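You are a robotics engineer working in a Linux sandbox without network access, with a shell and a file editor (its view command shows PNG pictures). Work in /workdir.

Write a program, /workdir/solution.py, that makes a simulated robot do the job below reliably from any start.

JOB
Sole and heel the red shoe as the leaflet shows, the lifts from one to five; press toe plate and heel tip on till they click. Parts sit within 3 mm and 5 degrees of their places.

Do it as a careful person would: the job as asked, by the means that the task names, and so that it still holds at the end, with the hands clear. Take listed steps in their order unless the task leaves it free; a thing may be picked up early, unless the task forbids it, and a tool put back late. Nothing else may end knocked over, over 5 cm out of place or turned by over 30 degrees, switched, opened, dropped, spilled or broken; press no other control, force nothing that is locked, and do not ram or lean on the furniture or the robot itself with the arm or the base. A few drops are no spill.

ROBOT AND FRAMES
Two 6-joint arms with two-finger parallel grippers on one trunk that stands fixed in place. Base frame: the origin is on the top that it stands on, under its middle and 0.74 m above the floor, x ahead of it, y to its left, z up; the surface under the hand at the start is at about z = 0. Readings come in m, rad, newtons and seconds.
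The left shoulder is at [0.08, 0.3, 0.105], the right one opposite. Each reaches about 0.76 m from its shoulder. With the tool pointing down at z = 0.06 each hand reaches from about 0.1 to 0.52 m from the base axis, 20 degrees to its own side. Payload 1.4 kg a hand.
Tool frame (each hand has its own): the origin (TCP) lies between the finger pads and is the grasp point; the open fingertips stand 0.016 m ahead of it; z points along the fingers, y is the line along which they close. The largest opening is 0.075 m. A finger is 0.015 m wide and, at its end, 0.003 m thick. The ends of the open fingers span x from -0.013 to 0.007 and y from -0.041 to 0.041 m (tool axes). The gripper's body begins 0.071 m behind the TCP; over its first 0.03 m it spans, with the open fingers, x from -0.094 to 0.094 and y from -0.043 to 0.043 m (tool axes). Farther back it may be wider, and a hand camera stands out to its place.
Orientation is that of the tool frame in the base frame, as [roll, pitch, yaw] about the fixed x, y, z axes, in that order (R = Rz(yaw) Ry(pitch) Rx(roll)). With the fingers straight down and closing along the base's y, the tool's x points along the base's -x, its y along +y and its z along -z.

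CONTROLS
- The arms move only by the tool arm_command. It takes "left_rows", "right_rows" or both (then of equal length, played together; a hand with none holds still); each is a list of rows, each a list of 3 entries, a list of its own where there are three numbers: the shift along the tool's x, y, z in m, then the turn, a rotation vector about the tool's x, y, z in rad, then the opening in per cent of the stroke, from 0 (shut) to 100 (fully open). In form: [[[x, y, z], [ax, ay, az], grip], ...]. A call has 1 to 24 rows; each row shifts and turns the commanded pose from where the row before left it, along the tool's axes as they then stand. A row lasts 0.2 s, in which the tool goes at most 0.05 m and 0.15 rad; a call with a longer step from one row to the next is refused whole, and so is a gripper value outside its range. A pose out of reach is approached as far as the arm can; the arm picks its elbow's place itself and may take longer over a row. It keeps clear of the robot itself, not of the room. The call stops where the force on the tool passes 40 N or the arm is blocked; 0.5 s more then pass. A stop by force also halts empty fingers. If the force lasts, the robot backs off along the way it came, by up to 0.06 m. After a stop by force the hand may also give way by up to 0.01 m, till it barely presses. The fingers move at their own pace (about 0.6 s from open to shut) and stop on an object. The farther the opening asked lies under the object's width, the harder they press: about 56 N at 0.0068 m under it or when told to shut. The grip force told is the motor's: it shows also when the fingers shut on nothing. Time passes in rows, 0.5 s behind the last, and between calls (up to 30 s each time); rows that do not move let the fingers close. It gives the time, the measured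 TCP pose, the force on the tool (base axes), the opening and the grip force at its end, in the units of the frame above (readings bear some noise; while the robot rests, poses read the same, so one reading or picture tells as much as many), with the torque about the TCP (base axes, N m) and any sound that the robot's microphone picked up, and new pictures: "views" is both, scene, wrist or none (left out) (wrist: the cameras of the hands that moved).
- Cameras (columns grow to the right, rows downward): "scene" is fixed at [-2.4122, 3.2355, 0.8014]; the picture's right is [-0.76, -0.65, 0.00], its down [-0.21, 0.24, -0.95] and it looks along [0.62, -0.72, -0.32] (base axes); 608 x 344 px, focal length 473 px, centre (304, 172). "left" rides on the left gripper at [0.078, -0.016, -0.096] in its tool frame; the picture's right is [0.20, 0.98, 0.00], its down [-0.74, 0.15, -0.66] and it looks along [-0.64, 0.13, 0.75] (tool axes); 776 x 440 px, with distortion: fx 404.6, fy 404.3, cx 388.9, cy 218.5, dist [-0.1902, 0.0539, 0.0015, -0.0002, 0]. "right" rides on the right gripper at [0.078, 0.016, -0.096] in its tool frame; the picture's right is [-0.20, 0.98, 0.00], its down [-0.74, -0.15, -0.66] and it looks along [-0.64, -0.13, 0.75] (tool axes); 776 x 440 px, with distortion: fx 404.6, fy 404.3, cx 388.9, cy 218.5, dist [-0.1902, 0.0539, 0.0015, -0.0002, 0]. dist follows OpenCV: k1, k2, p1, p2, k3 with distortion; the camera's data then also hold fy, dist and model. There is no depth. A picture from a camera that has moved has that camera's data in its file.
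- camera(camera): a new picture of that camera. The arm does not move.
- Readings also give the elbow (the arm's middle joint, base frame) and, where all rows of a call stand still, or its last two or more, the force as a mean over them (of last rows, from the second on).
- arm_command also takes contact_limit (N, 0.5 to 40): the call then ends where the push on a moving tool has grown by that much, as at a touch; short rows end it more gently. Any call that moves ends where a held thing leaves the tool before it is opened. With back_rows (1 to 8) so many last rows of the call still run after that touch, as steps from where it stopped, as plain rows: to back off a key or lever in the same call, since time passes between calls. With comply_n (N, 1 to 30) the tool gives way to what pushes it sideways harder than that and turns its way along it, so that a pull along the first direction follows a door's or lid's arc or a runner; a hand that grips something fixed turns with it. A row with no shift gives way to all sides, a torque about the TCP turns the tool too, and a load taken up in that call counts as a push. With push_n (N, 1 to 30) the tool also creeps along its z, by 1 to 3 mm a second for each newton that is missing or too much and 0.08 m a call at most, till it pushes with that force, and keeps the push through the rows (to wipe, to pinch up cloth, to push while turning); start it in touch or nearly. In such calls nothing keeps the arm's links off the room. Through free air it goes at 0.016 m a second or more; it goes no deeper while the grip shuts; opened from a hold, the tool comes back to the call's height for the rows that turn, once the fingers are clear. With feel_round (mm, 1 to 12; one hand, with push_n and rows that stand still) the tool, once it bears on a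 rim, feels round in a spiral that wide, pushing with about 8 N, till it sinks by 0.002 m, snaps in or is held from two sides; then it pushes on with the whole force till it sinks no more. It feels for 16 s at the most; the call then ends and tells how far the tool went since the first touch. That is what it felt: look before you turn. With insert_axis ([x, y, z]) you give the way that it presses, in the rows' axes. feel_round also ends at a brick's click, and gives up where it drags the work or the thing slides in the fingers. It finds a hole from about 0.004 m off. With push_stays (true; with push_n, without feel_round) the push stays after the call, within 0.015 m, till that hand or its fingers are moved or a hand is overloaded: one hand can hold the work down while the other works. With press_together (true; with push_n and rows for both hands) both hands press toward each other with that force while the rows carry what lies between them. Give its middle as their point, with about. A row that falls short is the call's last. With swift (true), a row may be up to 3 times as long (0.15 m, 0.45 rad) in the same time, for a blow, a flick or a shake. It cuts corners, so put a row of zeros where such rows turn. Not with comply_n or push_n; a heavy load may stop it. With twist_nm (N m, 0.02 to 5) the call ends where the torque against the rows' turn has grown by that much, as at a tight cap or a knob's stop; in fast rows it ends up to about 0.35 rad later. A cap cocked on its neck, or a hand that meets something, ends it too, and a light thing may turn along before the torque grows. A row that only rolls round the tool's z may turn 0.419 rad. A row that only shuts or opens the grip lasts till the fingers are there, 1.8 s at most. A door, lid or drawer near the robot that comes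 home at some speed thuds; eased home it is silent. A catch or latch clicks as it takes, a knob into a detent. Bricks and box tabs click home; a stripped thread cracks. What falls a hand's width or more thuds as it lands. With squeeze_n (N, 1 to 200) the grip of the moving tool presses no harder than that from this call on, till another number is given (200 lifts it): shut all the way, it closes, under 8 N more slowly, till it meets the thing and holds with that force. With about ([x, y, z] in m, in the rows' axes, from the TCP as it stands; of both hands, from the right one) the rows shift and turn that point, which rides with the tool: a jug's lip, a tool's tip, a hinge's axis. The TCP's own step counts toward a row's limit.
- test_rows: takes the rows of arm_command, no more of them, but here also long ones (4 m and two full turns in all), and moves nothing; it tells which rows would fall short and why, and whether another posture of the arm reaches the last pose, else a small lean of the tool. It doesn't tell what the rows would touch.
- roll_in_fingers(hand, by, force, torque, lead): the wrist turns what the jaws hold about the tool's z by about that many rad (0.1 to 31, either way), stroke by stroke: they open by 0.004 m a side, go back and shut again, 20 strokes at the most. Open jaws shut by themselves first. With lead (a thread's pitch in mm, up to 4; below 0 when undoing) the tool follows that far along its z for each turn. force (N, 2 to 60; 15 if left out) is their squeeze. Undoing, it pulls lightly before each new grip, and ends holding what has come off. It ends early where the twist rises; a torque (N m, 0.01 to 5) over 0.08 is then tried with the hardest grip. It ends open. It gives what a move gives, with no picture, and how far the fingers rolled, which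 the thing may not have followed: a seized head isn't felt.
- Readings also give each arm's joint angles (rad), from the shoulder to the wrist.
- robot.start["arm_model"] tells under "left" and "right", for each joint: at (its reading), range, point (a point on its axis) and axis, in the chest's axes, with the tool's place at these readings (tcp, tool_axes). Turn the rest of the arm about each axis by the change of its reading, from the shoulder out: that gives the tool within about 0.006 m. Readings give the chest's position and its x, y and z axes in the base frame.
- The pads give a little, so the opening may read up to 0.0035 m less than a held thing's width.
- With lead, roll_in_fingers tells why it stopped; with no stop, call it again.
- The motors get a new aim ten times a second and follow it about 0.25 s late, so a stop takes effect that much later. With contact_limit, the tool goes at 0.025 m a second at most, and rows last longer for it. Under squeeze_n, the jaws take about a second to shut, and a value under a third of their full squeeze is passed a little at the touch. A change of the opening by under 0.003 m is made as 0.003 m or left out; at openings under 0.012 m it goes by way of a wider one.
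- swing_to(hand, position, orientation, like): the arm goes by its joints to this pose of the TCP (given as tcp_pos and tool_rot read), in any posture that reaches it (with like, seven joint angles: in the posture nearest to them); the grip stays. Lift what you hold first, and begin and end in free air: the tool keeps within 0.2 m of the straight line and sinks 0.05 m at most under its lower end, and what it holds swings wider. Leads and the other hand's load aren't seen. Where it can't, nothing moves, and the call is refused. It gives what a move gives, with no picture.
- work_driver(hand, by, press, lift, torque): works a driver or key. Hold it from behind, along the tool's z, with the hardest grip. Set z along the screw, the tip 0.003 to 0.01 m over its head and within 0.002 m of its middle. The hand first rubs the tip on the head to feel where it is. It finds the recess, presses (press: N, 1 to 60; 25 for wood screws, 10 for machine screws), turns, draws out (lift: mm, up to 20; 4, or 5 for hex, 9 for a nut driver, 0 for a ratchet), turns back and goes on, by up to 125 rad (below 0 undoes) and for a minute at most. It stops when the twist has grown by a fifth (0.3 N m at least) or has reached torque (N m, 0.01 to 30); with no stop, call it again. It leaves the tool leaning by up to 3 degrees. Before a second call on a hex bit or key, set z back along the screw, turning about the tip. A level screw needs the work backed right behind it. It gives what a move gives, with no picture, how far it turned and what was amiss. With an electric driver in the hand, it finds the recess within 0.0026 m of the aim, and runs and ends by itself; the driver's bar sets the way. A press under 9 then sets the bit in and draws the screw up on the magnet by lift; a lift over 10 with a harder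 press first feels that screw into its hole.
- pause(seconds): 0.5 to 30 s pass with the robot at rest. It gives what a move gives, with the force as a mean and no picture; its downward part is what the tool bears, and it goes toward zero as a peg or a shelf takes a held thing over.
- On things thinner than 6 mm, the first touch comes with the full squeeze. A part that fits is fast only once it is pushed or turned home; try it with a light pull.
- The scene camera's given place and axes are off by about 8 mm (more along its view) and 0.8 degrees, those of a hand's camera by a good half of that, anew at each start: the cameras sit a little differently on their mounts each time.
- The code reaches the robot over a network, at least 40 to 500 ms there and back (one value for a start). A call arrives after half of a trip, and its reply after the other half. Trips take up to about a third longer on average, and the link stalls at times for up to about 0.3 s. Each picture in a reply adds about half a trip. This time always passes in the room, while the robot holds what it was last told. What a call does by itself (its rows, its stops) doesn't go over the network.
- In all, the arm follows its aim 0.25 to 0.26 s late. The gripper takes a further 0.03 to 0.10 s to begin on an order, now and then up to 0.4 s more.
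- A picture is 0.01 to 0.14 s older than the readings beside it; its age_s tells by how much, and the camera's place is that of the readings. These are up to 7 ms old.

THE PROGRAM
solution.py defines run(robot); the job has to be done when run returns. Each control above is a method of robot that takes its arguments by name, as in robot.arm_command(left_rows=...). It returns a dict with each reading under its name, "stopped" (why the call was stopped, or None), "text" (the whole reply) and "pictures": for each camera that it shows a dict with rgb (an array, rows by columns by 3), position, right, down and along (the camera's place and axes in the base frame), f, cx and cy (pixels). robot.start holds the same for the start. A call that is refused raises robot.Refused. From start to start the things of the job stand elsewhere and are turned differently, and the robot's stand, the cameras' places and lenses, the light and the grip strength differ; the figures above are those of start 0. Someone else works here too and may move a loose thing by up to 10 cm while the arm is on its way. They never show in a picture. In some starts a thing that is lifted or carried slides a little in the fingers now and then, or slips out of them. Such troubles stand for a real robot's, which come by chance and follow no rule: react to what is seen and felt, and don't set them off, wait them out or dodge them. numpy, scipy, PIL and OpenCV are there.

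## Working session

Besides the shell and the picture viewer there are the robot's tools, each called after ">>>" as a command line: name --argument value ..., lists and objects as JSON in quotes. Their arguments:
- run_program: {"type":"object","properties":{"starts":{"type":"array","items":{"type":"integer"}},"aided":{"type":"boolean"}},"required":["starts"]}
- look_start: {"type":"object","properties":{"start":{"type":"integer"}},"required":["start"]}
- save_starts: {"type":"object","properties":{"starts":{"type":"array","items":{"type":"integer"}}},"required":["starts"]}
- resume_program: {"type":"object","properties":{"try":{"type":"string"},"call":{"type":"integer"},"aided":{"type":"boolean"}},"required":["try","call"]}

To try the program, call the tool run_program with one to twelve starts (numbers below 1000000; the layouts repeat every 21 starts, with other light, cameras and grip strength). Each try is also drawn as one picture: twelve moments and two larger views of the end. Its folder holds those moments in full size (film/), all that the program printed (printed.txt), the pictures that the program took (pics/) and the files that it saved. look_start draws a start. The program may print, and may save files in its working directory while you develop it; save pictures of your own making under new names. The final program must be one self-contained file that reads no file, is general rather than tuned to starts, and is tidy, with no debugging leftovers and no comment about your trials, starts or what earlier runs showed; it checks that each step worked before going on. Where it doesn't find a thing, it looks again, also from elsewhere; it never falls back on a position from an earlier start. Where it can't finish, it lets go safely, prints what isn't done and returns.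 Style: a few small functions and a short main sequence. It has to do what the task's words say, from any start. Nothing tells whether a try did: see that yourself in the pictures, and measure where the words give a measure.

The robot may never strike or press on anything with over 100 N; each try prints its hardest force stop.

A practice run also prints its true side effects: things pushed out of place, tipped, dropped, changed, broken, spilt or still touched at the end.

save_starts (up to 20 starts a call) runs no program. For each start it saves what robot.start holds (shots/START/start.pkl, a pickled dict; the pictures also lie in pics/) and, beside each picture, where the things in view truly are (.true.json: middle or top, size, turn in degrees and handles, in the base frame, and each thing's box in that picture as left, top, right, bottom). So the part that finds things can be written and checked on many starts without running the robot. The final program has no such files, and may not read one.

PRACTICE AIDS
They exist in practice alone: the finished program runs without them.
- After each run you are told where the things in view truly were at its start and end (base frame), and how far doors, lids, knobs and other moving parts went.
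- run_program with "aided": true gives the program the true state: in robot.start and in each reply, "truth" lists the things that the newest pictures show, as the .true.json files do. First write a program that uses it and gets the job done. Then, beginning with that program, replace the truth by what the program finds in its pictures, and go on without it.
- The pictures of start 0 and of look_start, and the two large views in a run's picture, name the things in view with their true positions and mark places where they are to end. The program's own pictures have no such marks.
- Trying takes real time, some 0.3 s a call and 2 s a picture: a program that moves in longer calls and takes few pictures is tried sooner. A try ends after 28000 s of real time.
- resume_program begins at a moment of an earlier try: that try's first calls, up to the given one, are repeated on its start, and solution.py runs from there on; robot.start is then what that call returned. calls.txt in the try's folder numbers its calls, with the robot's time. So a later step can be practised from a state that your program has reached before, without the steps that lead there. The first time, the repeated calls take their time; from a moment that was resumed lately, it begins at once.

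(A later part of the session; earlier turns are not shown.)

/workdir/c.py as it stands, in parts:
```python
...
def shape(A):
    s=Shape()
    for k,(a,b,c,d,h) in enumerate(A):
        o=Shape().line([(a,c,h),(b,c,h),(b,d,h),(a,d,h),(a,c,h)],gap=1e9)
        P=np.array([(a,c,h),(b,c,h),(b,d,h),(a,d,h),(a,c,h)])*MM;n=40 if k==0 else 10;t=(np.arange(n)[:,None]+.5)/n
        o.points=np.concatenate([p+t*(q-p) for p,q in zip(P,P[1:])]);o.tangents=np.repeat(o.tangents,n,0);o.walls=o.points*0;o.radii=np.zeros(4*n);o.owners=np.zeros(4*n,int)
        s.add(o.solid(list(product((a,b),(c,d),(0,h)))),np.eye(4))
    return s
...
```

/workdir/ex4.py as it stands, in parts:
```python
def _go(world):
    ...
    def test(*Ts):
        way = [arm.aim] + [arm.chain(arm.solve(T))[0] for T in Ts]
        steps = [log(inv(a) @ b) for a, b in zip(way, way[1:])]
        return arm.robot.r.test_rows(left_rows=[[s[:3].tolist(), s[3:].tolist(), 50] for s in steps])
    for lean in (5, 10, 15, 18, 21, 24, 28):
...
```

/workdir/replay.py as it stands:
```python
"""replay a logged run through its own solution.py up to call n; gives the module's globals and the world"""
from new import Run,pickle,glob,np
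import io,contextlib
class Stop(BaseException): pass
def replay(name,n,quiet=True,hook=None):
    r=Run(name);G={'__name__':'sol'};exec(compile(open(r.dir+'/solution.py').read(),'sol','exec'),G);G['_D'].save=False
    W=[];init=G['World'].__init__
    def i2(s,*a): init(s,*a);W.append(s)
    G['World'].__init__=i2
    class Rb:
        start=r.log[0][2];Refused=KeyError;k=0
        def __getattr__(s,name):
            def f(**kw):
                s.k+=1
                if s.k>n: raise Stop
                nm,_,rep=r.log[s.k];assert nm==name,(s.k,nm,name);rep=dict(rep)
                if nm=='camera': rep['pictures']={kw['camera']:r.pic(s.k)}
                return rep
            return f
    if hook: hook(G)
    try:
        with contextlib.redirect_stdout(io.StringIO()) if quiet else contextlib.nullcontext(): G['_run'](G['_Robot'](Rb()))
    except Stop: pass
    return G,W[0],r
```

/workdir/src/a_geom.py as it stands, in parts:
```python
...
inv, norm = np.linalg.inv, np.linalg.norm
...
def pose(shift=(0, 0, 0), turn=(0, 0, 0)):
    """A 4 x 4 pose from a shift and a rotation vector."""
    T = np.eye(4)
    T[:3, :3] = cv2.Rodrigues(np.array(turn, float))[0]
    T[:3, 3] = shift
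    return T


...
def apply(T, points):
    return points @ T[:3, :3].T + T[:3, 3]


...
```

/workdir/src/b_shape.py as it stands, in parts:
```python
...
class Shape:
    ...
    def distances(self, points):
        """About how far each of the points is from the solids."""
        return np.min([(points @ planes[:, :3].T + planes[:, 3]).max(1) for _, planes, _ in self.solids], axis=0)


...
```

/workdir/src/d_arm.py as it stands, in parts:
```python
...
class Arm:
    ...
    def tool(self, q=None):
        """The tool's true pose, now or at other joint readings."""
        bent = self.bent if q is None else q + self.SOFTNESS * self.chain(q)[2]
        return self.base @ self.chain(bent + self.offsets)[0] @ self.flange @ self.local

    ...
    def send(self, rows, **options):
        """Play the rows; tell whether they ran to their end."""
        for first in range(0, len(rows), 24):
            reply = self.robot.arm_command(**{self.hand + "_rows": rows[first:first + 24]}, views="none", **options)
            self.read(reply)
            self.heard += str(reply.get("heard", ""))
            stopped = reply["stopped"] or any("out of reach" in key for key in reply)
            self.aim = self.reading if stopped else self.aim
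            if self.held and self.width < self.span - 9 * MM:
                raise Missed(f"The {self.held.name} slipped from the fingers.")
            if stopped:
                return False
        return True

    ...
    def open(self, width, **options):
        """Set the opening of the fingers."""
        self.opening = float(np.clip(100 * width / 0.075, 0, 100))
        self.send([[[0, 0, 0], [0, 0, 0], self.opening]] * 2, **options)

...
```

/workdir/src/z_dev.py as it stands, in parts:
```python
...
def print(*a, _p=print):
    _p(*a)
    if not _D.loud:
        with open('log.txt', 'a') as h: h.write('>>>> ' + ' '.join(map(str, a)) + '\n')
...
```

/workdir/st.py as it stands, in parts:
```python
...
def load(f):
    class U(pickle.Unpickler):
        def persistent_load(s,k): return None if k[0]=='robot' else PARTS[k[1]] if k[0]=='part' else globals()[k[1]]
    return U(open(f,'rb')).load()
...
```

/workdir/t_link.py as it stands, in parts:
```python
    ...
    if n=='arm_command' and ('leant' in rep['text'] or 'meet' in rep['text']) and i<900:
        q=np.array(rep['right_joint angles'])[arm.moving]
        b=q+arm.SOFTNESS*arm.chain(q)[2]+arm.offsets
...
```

View /workdir/tmp/m.png

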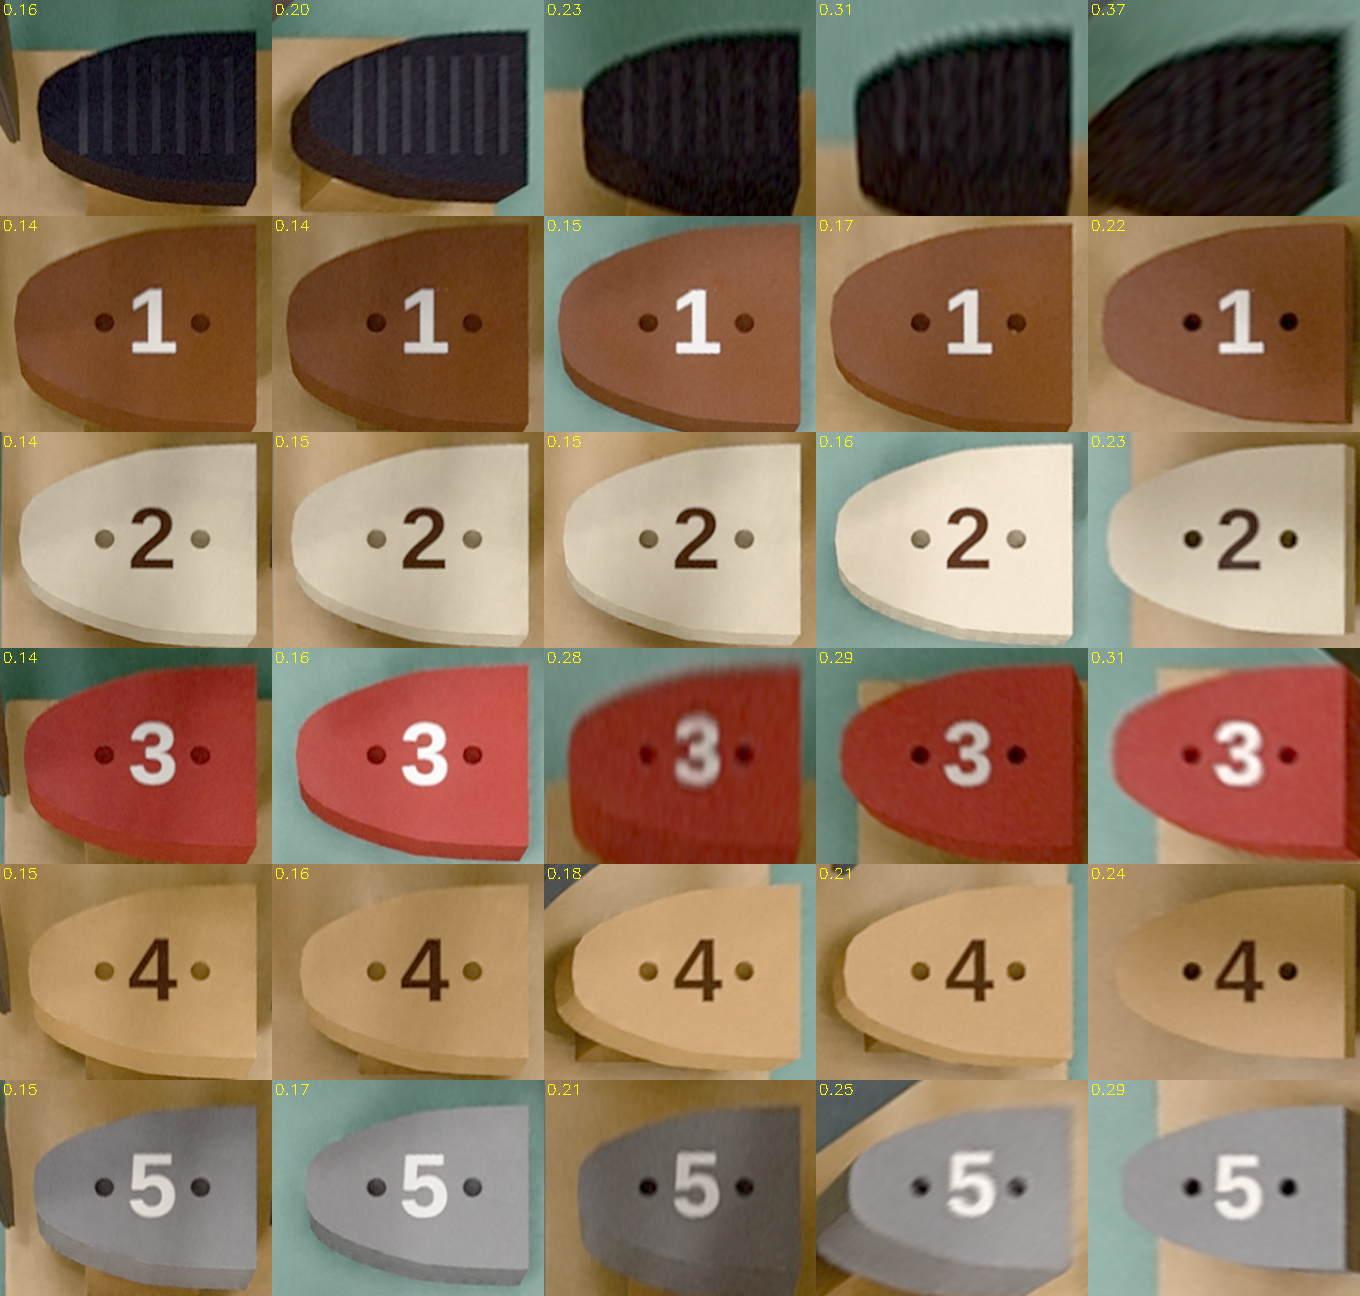

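```bash
cd /workdir; python - <<'E'
import json,glob,numpy as np
seen={}
for f in sorted(glob.glob('shots/*/pics/*.true.json')):
    s=int(f.split('/')[1]);d=json.load(open(f))
    L=d if isinstance(d,list) else d.get('things',d)
    for x in L:
        if x['name'] in('leaflet',) or 'board' in x['name']: seen.setdefault(s,{})[(x['name'],tuple(x['centre']))]=x
for s in sorted(seen):
    print(s,[(x['name'][:4],x['centre'],x['yaw']) for x in seen[s].values() if x['centre'][1]<.75])
print([x for x in seen[1].values()][:4])
E
cat > t_link2.py <<'E'
from replay import *
import sys
G,W,r=replay(sys.argv[1],40)
globals().update({k:v for k,v in G.items() if not k.startswith('__') and k!='print'})
def jp(arm,q):
    T,pts=np.eye(4),[]
    for axis,point,angle in zip(arm.axes,arm.points,q-arm.at):
        pts.append(apply(T,point));j=pose(turn=axis*angle);j[:3,3]=point-j[:3,:3]@point;T=T@j
    return apply(inv(T@arm.home),np.array(pts))
res=[]
for i,(n,kw,rep) in enumerate(r.log):
    if n=='arm_command':
        arm=W.left if 'left_rows' in kw else W.right
        q=np.array(rep[arm.hand+'_joint angles'])[arm.moving]
        P=apply(arm.tool(q),jp(arm,q))
        d=W.shoe.shape.distances(apply(inv(W.shoe.pose),P))
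        res.append((round(d[4]*1000),round(d[3]*1000),i,arm.hand[0],'leant' in rep['text']))
print(sys.argv[1],W.shoe.pose[:3,3],sorted(res)[:6],min(x[1] for x in res))
E
for s in 022_start26 022_start7 022_start1 022_start25; do OMP_NUM_THREADS=1 python t_link2.py $s; done; grep -c leant runs/02*/log.txt
```

```text
0 [('leaf', [0.577, 0.304, 0.133], -87.0), ('part', [0.289, 0.402, 0.027], -74.0), ('part', [0.429, -0.155, 0.01], -99.0)]
1 [('part', [0.344, 0.392, 0.027], -76.0), ('part', [0.402, -0.157, 0.01], -113.0), ('leaf', [0.61, 0.215, 0.133], -93.0)]
2 [('part', [0.335, 0.418, 0.027], -102.0), ('part', [0.445, -0.151, 0.01], -98.0), ('leaf', [0.612, 0.226, 0.133], -89.0)]
3 [('part', [0.321, 0.392, 0.027], -111.0), ('leaf', [0.599, 0.28, 0.133], -89.0), ('part', [0.341, -0.159, 0.01], -122.0)]
4 [('part', [0.311, 0.394, 0.027], -99.0), ('part', [0.362, -0.125, 0.01], -91.0), ('leaf', [0.621, 0.104, 0.133], -92.0)]
5 [('leaf', [0.547, 0.242, 0.133], -89.0), ('part', [0.283, 0.353, 0.027], -88.0), ('part', [0.235, -0.108, 0.01], -96.0)]
6 [('part', [0.289, 0.378, 0.027], -75.0), ('leaf', [0.571, 0.149, 0.133], -94.0), ('part', [0.265, -0.11, 0.01], -73.0)]
7 [('leaf', [0.562, 0.273, 0.133], -89.0), ('part', [0.313, 0.41, 0.027], -93.0), ('part', [0.21, -0.084, 0.01], -84.0)]
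8 [('part', [0.361, 0.424, 0.027], -95.0), ('leaf', [0.61, 0.225, 0.133], -88.0), ('part', [0.351, -0.112, 0.01], -78.0)]
9 [('part', [0.373, 0.41, 0.027], -95.0), ('part', [0.357, -0.163, 0.01], -75.0), ('leaf', [0.62, 0.254, 0.133], -90.0)]
10 [('part', [0.271, 0.358, 0.027], -89.0), ('leaf', [0.563, 0.151, 0.133], -89.0), ('part', [0.242, -0.161, 0.01], -98.0)]
11 [('part', [0.326, 0.413, 0.027], -82.0), ('leaf', [0.609, 0.173, 0.133], -90.0), ('part', [0.242, -0.139, 0.01], -101.0)]
12 [('leaf', [0.558, 0.222, 0.133], -96.0), ('part', [0.284, 0.427, 0.027], -100.0), ('part', [0.424, -0.147, 0.01], -72.0)]
13 [('part', [0.332, 0.382, 0.027], -62.0), ('leaf', [0.622, 0.236, 0.133], -88.0), ('part', [0.229, -0.153, 0.01], -92.0)]
14 [('part', [0.33, 0.381, 0.027], -69.0), ('part', [0.376, -0.157, 0.01], -101.0), ('leaf', [0.614, 0.186, 0.133], -88.0)]
15 [('part', [0.293, 0.355, 0.027], -83.0), ('leaf', [0.564, 0.243, 0.133], -83.0), ('part', [0.354, -0.11, 0.01], -101.0)]
16 [('part', [0.368, 0.418, 0.027], -79.0), ('leaf', [0.625, 0.188, 0.133], -89.0), ('part', [0.264, -0.123, 0.01], -110.0)]
17 [('part', [0.32, 0.379, 0.027], -112.0), ('part', [0.315, -0.144, 0.01], -84.0), ('leaf', [0.606, 0.208, 0.133], -88.0)]
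18 [('part', [0.346, 0.37, 0.027], -95.0), ('leaf', [0.597, 0.234, 0.133], -88.0), ('part', [0.458, -0.128, 0.01], -104.0)]
19 [('part', [0.3, 0.381, 0.027], -100.0), ('leaf', [0.581, 0.234, 0.133], -84.0), ('part', [0.332, -0.133, 0.01], -85.0)]
[{'name': 'parts board', 'centre': [0.344, 0.392, 0.027], 'size': [0.26, 0.23, 0.054], 'yaw': -76.0, 'tilt': 0, 'foot_top_z': [0.0, 0.054], 'box': [300, 69, 322, 78]}, {'name': 'parts board', 'centre': [0.402, -0.157, 0.01], 'size': [0.176, 0.25, 0.02], 'yaw': -113.0, 'tilt': 0, 'foot_top_z': [0.0, 0.02]}, {'name': 'leaflet', 'centre': [0.61, 0.215, 0.133], 'size': [0.42, 0.193, 0.265], 'yaw': -93.0, 'tilt': 0, 'foot_top_z': [0.0, 0.265], 'box': [290, 45, 320, 72]}]
022_start26 [0.33 0.21 0.12] [(60, 123, 137, 'l', False), (60, 124, 135, 'l', False), (61, 110, 140, 'l', False), (61, 110, 142, 'l', False), (61, 116, 138, 'l', False), (62, 126, 143, 'l', False)] 99
022_start7 [0.29 0.21 0.12] [(39, 112, 307, 'r', True), (39, 114, 305, 'r', True), (40, 118, 309, 'r', True), (41, 120, 303, 'r', True), (45, 112, 429, 'l', False), (46, 109, 209, 'l', False)] 90
022_start1 [0.34 0.21 0.12] [(46, 110, 213, 'l', False), (46, 116, 212, 'l', False), (47, 111, 214, 'l', False), (50, 110, 254, 'l', False), (51, 110, 252, 'l', False), (55, 118, 250, 'l', False)] 106
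022_start25 [0.33 0.21 0.12] [(57, 111, 387, 'l', False), (57, 112, 385, 'l', False), (57, 131, 388, 'l', False), (60, 117, 383, 'l', False), (60, 126, 380, 'l', False), (60, 126, 382, 'l', False)] 111
runs/020_start1/log.txt:0
runs/020_start13/log.txt:0
runs/020_start2/log.txt:0
runs/020_start6/log.txt:0
runs/020_start7/log.txt:3
runs/020_start8/log.txt:0
runs/021_start1/log.txt:0
runs/022_start1/log.txt:0
runs/022_start25/log.txt:0
runs/022_start26/log.txt:0
runs/022_start30/log.txt:0
runs/022_start31/log.txt:49
runs/022_start7/log.txt:6
runs/023_start26/log.txt:0
runs/024_start26/log.txt:0
runs/025_start26/log.txt:1
runs/026_start26/log.txt:0
```

```bash
cd /workdir && cat build.sh && wc -l src/* && cat src/a_geom.py src/b_shape.py
```

```text
#!/bin/bash
# ./build.sh [dev]
cd /workdir
python - "$@" <<'PY'
import glob,sys
fs=sorted(glob.glob('src/[a-y]_*.py'))+(['src/z_dev.py'] if 'dev' in sys.argv else [])
s='\n\n\n'.join(open(f).read().strip('\n') for f in fs)+'\n'
for a in sys.argv[1:]:
    if a.endswith('.py'): s+=open(a).read()
open('solution.py','w').write(s);compile(s,'solution.py','exec');print(len(s.split('\n')),'lines')
PY
   90 src/a_geom.py
  245 src/b_shape.py
  227 src/c_vision.py
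  166 src/d_arm.py
  230 src/e_world.py
   57 src/f_route.py
  405 src/g_job.py
  121 src/z_dev.py
 1541 total
"""Sole and heel the red shoe.

The hand cameras fit edge models of the shoe, the parts and the fingers. All sightings together calibrate the
arms as the work goes on. The left hand sets every part; the right hand brings it those that it cannot reach.
"""
from collections import namedtuple
from contextlib import suppress
from functools import lru_cache
from itertools import combinations, product
from types import SimpleNamespace

import cv2
import numpy as np
from scipy.linalg import block_diag
from scipy.spatial import ConvexHull
from scipy.spatial.transform import Rotation

MM, DEG = 1e-3, np.pi / 180
inv, norm = np.linalg.inv, np.linalg.norm


class Failed(Exception):
    """A step that could not be done."""


class Missed(Failed):
    """A step went wrong in a way that another try can make good."""


# ---------------------------------------------------------------- poses

def pose(shift=(0, 0, 0), turn=(0, 0, 0)):
    """A 4 x 4 pose from a shift and a rotation vector."""
    T = np.eye(4)
    T[:3, :3] = cv2.Rodrigues(np.array(turn, float))[0]
    T[:3, 3] = shift
    return T


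def exp(v):
    return pose(v[:3], v[3:])


def log(T):
    R = T[:3, :3]
    sine = np.array([R[2, 1] - R[1, 2], R[0, 2] - R[2, 0], R[1, 0] - R[0, 1]]) / 2
    angle = np.arctan2(norm(sine), (R.trace() - 1) / 2)
    return np.r_[T[:3, 3], angle * unit(sine) if angle < 3 else Rotation.from_matrix(R).as_rotvec()]


def adjoint(T):
    """Carries a small motion from the frame T into the frame that T is given in."""
    (x, y, z), A = T[:3, 3], np.zeros((6, 6))
    A[:3, :3] = A[3:, 3:] = T[:3, :3]
    A[:3, 3:] = np.array([[0, -z, y], [z, 0, -x], [-y, x, 0]]) @ T[:3, :3]
    return A


def apply(T, points):
    return points @ T[:3, :3].T + T[:3, 3]


def unit(v):
    return v / np.maximum(norm(v, axis=-1, keepdims=True), 1e-12)


def level(place, yaw):
    return pose(place, (0, 0, yaw))


def up(height):
    return pose((0, 0, height))


def heading(T):
    return np.arctan2(T[1, 0], T[0, 0])


def tilt(T):
    return np.arccos(np.clip(T[2, 2], -1, 1))


def pointing(yaw, lean):
    """The tool pointing down, its camera facing along yaw and its fingers leaning forward by lean."""
    return level((0, 0, 0), yaw) @ pose(turn=(0, np.pi - lean, 0))


def spread(shift, turn):
    """Six sizes of a motion, from mm and degrees."""
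    return np.r_[np.broadcast_to(shift, 3) * MM, np.broadcast_to(turn, 3) * DEG]
# ---------------------------------------------------------------- shapes

class Shape:
    """Edge points and convex solids of a thing. It is drawn in mm and kept in m."""

    def __init__(self):
        self.points, self.tangents, self.walls = np.zeros((3, 0, 3))
        self.radii, self.slants, self.owners, self.solids = np.zeros(0), np.zeros(0), np.zeros(0, int), []

    def line(self, corners, wall=0, slant=0.2, radius=0., gap=2., owner=0):
        """Edges through the corners. With a wall (1: right, -1: left) they show only while it faces the eye by slant."""
        corners = np.array(corners, float) * MM
        for a, b in zip(corners, corners[1:]):
            n = max(1, round(norm(b - a) / MM / gap))
            self.points = np.r_[self.points, a + (np.arange(n)[:, None] + 0.5) / n * (b - a)]
            self.tangents = np.r_[self.tangents, [unit(b - a)] * n]
            self.walls = np.r_[self.walls, [wall * unit(np.cross(b - a, [0, 0, 1]))] * n]
            self.radii = np.r_[self.radii, [radius * MM] * n]
            self.slants = np.r_[self.slants, [slant * abs(wall)] * n]
            self.owners = np.r_[self.owners, [owner] * n]
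        return self

    def ring(self, x, y, z, radius, owner=0):
        angles = np.linspace(0, 2 * np.pi, 13)
        return self.line([(x + radius * np.cos(a), y + radius * np.sin(a), z) for a in angles], gap=9, owner=owner)

    def solid(self, corners):
        corners = np.array(corners, float) * MM
        self.solids.append((0, np.unique(ConvexHull(corners).equations.round(5), axis=0), corners))
        return self

    def add(self, other, T):
        """Take in another shape that stands at T."""
        first = 1 + self.owners.max(initial=-1)
        self.points = np.r_[self.points, apply(T, other.points)]
        self.tangents = np.r_[self.tangents, other.tangents @ T[:3, :3].T]
        self.walls = np.r_[self.walls, other.walls @ T[:3, :3].T]
        self.radii, self.slants = np.r_[self.radii, other.radii], np.r_[self.slants, other.slants]
        self.owners = np.r_[self.owners, other.owners + first]
        self.solids += [(owner + first, planes @ inv(T), apply(T, corners)) for owner, planes, corners in other.solids]
        return self

    def distances(self, points):
        """About how far each of the points is from the solids."""
        return np.min([(points @ planes[:, :3].T + planes[:, 3]).max(1) for _, planes, _ in self.solids], axis=0)


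# The shoe's frame: the origin is the foot of the rear heel pin, x points to the toe, z up.
BENDS, SHOE_HEIGHT, BLOCK_HEIGHT, BOARD_HEIGHT = (42.1, 114), 118.7 * MM, 20 * MM, 8 * MM
HEEL_PINS, TOE_PINS = [(0, 0), (24, 0)], [(189.2, 4.6), (189.2, -16.5)]
WELT = [(-22.2, -0.6), (-21.8, -5.3), (-20.9, -10), (-15.7, -15), (-7.1, -18.8), (1.9, -21.3), (11.5, -23.4),
        (23.7, -24.4), (38.4, -25), (62.4, -24.7), (74.8, -27.3), (102.1, -34.5), (121, -38.9), (136, -41.1),
        (148, -40.3), (161.9, -38.7), (174.2, -36.4), (187.9, -31.4), (197.3, -26.5), (202.9, -21.5), (205.7, -15.9),
        (206.5, -6.4), (205.6, 3.1), (202.5, 9.2), (195.9, 15.7), (184.6, 22.1), (173, 27.5), (160.6, 31.1),
        (148.5, 33.9), (135.7, 36.3), (120.5, 35.9), (104, 34.1), (89.5, 32.1), (62.5, 27.7), (38.2, 26.5),
        (23.7, 25.2), (11.5, 23.4), (1.9, 20.8), (-6.4, 17.9), (-14, 14.3), (-19, 10.4), (-21.3, 6.5)]
POCKET = [(128.8, -26.8), (131.8, -29.7), (145.8, -29.2), (160, -27.6), (170.8, -25.6), (179.4, -22.7), (181.4, -20.7),
          (181.4, 10.6), (180, 13.1), (171, 17.4), (160.4, 20.7), (146.4, 24), (134.8, 26.2), (131.1, 25.6),
          (128.9, 23.4)]
TOE = [(181.1, -32.2), (189.6, -28.7), (196.7, -24.8), (201.5, -20.5), (204.2, -15.5), (205, -6.2), (204.1, 2.8),
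       (201.4, 8.2), (194.3, 14.9), (181.2, 22.3)]
HEEL = [(0.005, 0.06), (0.019, 0.274), (0.06, 0.421), (0.137, 0.568), (0.252, 0.708), (0.396, 0.838), (0.538, 0.937),
        (0.747, 0.984), (1, 1)]


def rise(x):
    """The height of the welt along the shoe."""
    return np.interp(x, BENDS, (0, 33.9))


def draped(outline, height):
    """A closed outline laid over the welt at a height, with corners at its bends."""
    outline, corners = np.array(outline, float), []
    for a, b in zip(outline, np.roll(outline, -1, 0)):
        cuts = sorted((x - a[0]) / (b[0] - a[0]) for x in BENDS if (a[0] - x) * (b[0] - x) < 0)
        corners += [a + t * (b - a) for t in [0, *cuts]]
    corners = np.array(corners + corners[:1])
    return np.c_[corners, rise(corners[:, 0]) + height]


def sections(corners):
    """The corners of the heel, the waist and the forepart."""
    limits = (-np.inf, *BENDS, np.inf)
    parts = [corners[(corners[:, 0] > a - 1e-6) & (corners[:, 0] < b + 1e-6)] for a, b in zip(limits, limits[1:])]
    return [part for part in parts if len(part) > 2]


def strip(x0, x1, half, r):
    """The outline of a strip with rounded corners."""
    centres = [(x1 - r, half - r), (x0 + r, half - r), (x0 + r, r - half), (x1 - r, r - half)]
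    return [(x + r * np.cos(a), y + r * np.sin(a)) for k, (x, y) in enumerate(centres)
            for a in (np.arange(4) * 30 + k * 90) * DEG]


def inset(outline, by):
    outline = np.array(outline)
    inward = unit(np.roll(outline, -1, 0) - outline) @ [[0, 1], [-1, 0]]
    both = inward + np.roll(inward, 1, 0)
    return outline + by * both / (both * inward).sum(1, keepdims=True)


def heel_outline(back, half):
    side = np.array(HEEL) * (38 - back, half) + (back, 0)
    return np.r_[side * (1, -1), side[::-1]]


def boxes(*spans):
    """A shape of boxes, each given by its spans along x, y and z."""
    shape = Shape()
    for span in spans:
        shape.solid(list(product(*span)))
    return shape


def shoe_shape():
    shape, welt = boxes(((-6, 120), (-43, 40), (-119, -108))), draped(WELT, 0)
    shape.line(welt).line(welt - (0, 0, 3.85), wall=1)
    for hollow in strip(15, 123.9, 8.8, 4.6), POCKET:
        shape.line(draped(hollow, 0)).line(draped(hollow, -3.8), wall=-1)
    for (pins, foot, top, radius), side in product([(HEEL_PINS, 4, 36, 1.95), (TOE_PINS, 37, 41, 1.45)], (1, -1)):
        for x, y in pins:
            shape.line([(x, y, foot), (x, y, top)], radius=radius * side, owner=1)
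    for x, y in product((3.9, 110.1), (-32.5, 29.5)):
        shape.ring(x, y, -106.8, 4.95, owner=2)
    for top in sections(welt - (0, 0, 1)):
        shape.solid(np.r_[top, np.c_[top[:, :2], np.interp(top[:, 0], (80, 150, 208), (-62, -15, 12))]])
    return shape.solid([(30 + 20 * np.cos(a), 20 * np.sin(a), z) for a, z in product(range(6), (-60, -103))])


PINS = boxes(((-2, 2), (-2, 2), (0, 39)), ((22, 26), (-2, 2), (0, 39)))
POLE = boxes(((-55, 55), (-55, 55), (0, 80)), ((-25, 25), (-25, 25), (0, 600)))
SOLE_BOARD = boxes(((-130, 130), (-115, 115), (0, 8)), ((-100, -60), (43, 77), (0, 20)), ((34, 84), (39, 80), (0, 54)),
                   ((-103, -90), (-67, -33), (0, 20)), ((-7, -1), (-67, -33), (0, 54)), ((38, 64), (-63, -37), (0, 20)),
                   ((104, 118), (-64, -36), (0, 20)))
HEEL_BOARD = boxes(((-88, 88), (-125, 125), (0, 8)),
                   *[((x - 17, x + 17), (y - 13, y + 13), (0, 20)) for x, y in product((-46, 46), (-85, 0, 85))])


def finger_shape(width):
    """The outlines of the fingers and the solids of the gripper, in the tool's frame."""
    shape, half = Shape(), width / MM / 2
    for side in 1, -1:
        def place(corners):
            return [(x, side * (y + half), z) for x, y, z in corners]
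        shape.line(place([(7.2, 20.6, -42.4), (7.1, 7.62, -11), (7, 2.82, 16.05), (7, 0, 16.05), (-3.8, 0, 16),
                          (-16.9, 0.07, 1.8), (-50.8, 2.45, -35.2)]), gap=1.5)
        shape.solid(place([(x, y, 16) for x, y in product((7, -3.8), (0, 2.8))]
                          + [(7, 1, -11), (7, 7.6, -11), (-28.6, 1, -11), (-28.6, 5, -11)]))
        shape.solid(place([(7, 1, -11), (7, 7.6, -11), (-28.6, 1, -11), (-28.6, 5, -11), (7, 24, -50), (7, 26, -62),
                           (7, 3, -62), (-75, 3, -62), (-75, 8, -62)]))
        shape.solid(place(product((-5, 9), (-half - 25, 27), (-80, -64))))
    return shape.solid(list(product((-94, 7), (-45, 45), (-100, -71))))


@lru_cache
def hand_points(width):
    """Points all over the hand with its motor and camera, in the tool's frame, and the room that each one needs."""
    body = boxes(((-94, 12), (-45, 45), (-100, -62)), ((-45, 28), (-28, 28), (-190, -100)), ((60, 100), (-38, 38), (-130, -84)))
    solids = finger_shape(width).solids[:-1] + body.solids
    points = np.concatenate([np.linspace(a, b, 13) for _, _, corners in solids for a, b in combinations(corners, 2)])
    cells = (points / np.where(points[:, 2:] > 0, 0.002, 0.009)).round()
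    points = points[np.unique(np.c_[cells, points[:, 2] > 0], axis=0, return_index=True)[1]]
    return points, np.interp(points[:, 2], (-0.05, 0.005), (0.006, 0.0015))


Grip = namedtuple("Grip", "pose hold width")


class Part:
    """A part of the kit. Its frame lies on its underside, at the first of its holds.

    floor: the height of the underside over the welt once it is seated.
    holds: places in the shoe's frame where it can be pinched, and whether across the shoe. It is set by the first.
    entry, rim: how far over its seat it meets its pins, and then a rim or further pins.
    colour: the logarithms of red over green, blue over green, and green.
    home: its board and its place on that.
    """

    def __init__(self, name, outline, thick, floor, holes, holds, entry, rim, colour, home, clicks=False):
        self.name, self.colour, self.clicks, self.across = name, np.array(colour), clicks, holds[0][2]
        self.thick, self.floor, self.entry, self.rim = thick * MM, floor * MM, entry * MM, rim * MM

        def underside(x, y):
            return np.array([x, y, rise(x) + floor]) * MM

        self.seat, self.spare = pose(underside(*holds[0][:2])), (0.7 if clicks else 1.2) * MM
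        shape, top = Shape(), draped(outline, floor + thick)
        self.black = colour[2] < 3.3
        shape.line(top, wall=-1 if self.black else 0, slant=-0.2).line(top - (0, 0, thick), wall=1)
        for x, y in holes:
            shape.ring(x, y, rise(x) + floor + thick, 2.15 if clicks else 2.5)
        for corners in sections(top):
            shape.solid(np.r_[corners, corners - (0, 0, thick)])
        self.shape = Shape().add(shape, inv(self.seat))
        self.face = apply(inv(self.seat), draped(inset(outline, 3), floor + thick) * MM)
        self.pins = np.array([underside(x, y) - self.seat[:3, 3] for x, y in holes]).reshape(-1, 3)
        self.foot = -self.shape.points[:, 2].min()
        toe = top[:, 0].max()
        self.lying = pose(turn=(0, np.arctan2(rise(toe), toe - BENDS[0]) * (top[:, 0].min() < BENDS[0] < toe), 0))
        self.lying = up(-apply(self.lying, self.shape.points)[:, 2].min()) @ self.lying
        self.board, self.home = home[0], pose((home[1] * MM, home[2] * MM, BLOCK_HEIGHT + self.foot))
        self.holds = [self.pinch(inv(self.seat) @ level(underside(x, y), np.pi if across else np.pi / 2))
                      for x, y, across in holds]

    def pinch(self, frame):
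        """Centre a frame between fingers that close along its y; give it with the width there."""
        points = apply(inv(frame), self.shape.points)
        sides = points[np.abs(points[:, 0]) < 5 * MM, 1]
        return frame @ pose((0, (sides.min() + sides.max()) / 2, 0)), np.ptp(sides)

    def grip(self, lean, cant=0, hold=0, turn=0):
        """The tool's pose in the part's frame. The fingers' lower corners end just above the underside."""
        frame, width = self.holds[hold]
        corner = np.array([np.interp(lean, (-0.25, 0.25), (-2, 5)), 0, 16]) * MM
        T = frame @ level((0, 0, 0), turn) @ pose(turn=(cant, 0, 0)) @ pointing(0, lean) @ pose(-corner)
        x, _, z = apply(self.seat @ T, np.array([(7, 0, 16), (-3.8, 0, 16)]) * MM).T
        over = z - rise(x / MM) * MM - self.floor
        return Grip(up(self.spare - over.min() - abs(np.tan(cant)) * width / 2) @ T, frame, width)

    def setting_grips(self):
        """The grips in which it can be set, the best first."""
        return [self.grip((-lean if self.across else lean) * DEG) for lean in (15, 18, 21, 24, 28, 32, 12)]


def heel_part(name, back, half, thick, floor, holes, colour, home):
    return Part(name, heel_outline(back, half), thick, floor, holes, [((38 + back) / 2, 0, False), (30, 0, True)],
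                39.3 - floor, 2, colour, (HEEL_BOARD, *home), clicks=not holes)


SHANK = Part("shank", strip(16.1, 122.8, 8, 3.8), 3.45, -3.8, HEEL_PINS[1:], [(58, 0, True), (90, 0, True), (33, 0, True)],
             43.1, 3.8, (-0.03, 0.04, 4.95), (SOLE_BOARD, -65.3, -49.6))
CORK = Part("cork filler", inset(POCKET, 1.2), 3.65, -3.8, [], [(155, -3, False), (142, -2, True)],
            3.8, 3.8, (0.39, -0.56, 4.6), (SOLE_BOARD, 52.5, -49.3))
SOLE = Part("sole", inset(WELT, -0.5), 4.87, 0.15, HEEL_PINS + TOE_PINS, [(58, 1.2, True), (33, 0.6, True)],
            39.2, 8, (0.27, -0.4, 5.05), (SOLE_BOARD, -35, 63.4))
TOE_PLATE = Part("toe plate", TOE, 4.05, 5.15, TOE_PINS, [(193, -6, False)],
                 4, 0, (0.26, -1.4, 4.55), (SOLE_BOARD, 112.8, -49.6), clicks=True)
LIFTS = [heel_part("lift 1", -23, 25, 5.9, 5.15, HEEL_PINS, (0.63, -0.56, 3.9), (42.3, 0)),
         heel_part("lift 2", -21.7, 23.8, 5.9, 11.15, HEEL_PINS, (0.1, -0.19, 5.26), (-49.3, -85.5)),
         heel_part("lift 3", -20.5, 22.6, 5.9, 17.2, HEEL_PINS, (1.24, -0.17, 3.75), (-49.6, 85)),
         heel_part("lift 4", -19.4, 21.65, 5.9, 23.2, HEEL_PINS, (0.32, -0.49, 4.88), (43.3, -85.3)),
         heel_part("lift 5", -18.1, 20.4, 5.9, 29.25, HEEL_PINS, (0.02, -0.02, 4.7), (-48.6, 0))]
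HEEL_TIP = heel_part("heel tip", -17.1, 19.2, 6.35, 35.4, [], (0.06, 0.1, 2.95), (44, 85.2))
HEEL_PARTS = [*LIFTS, HEEL_TIP]
PARTS = [SHANK, CORK, SOLE, TOE_PLATE, *HEEL_PARTS]
```

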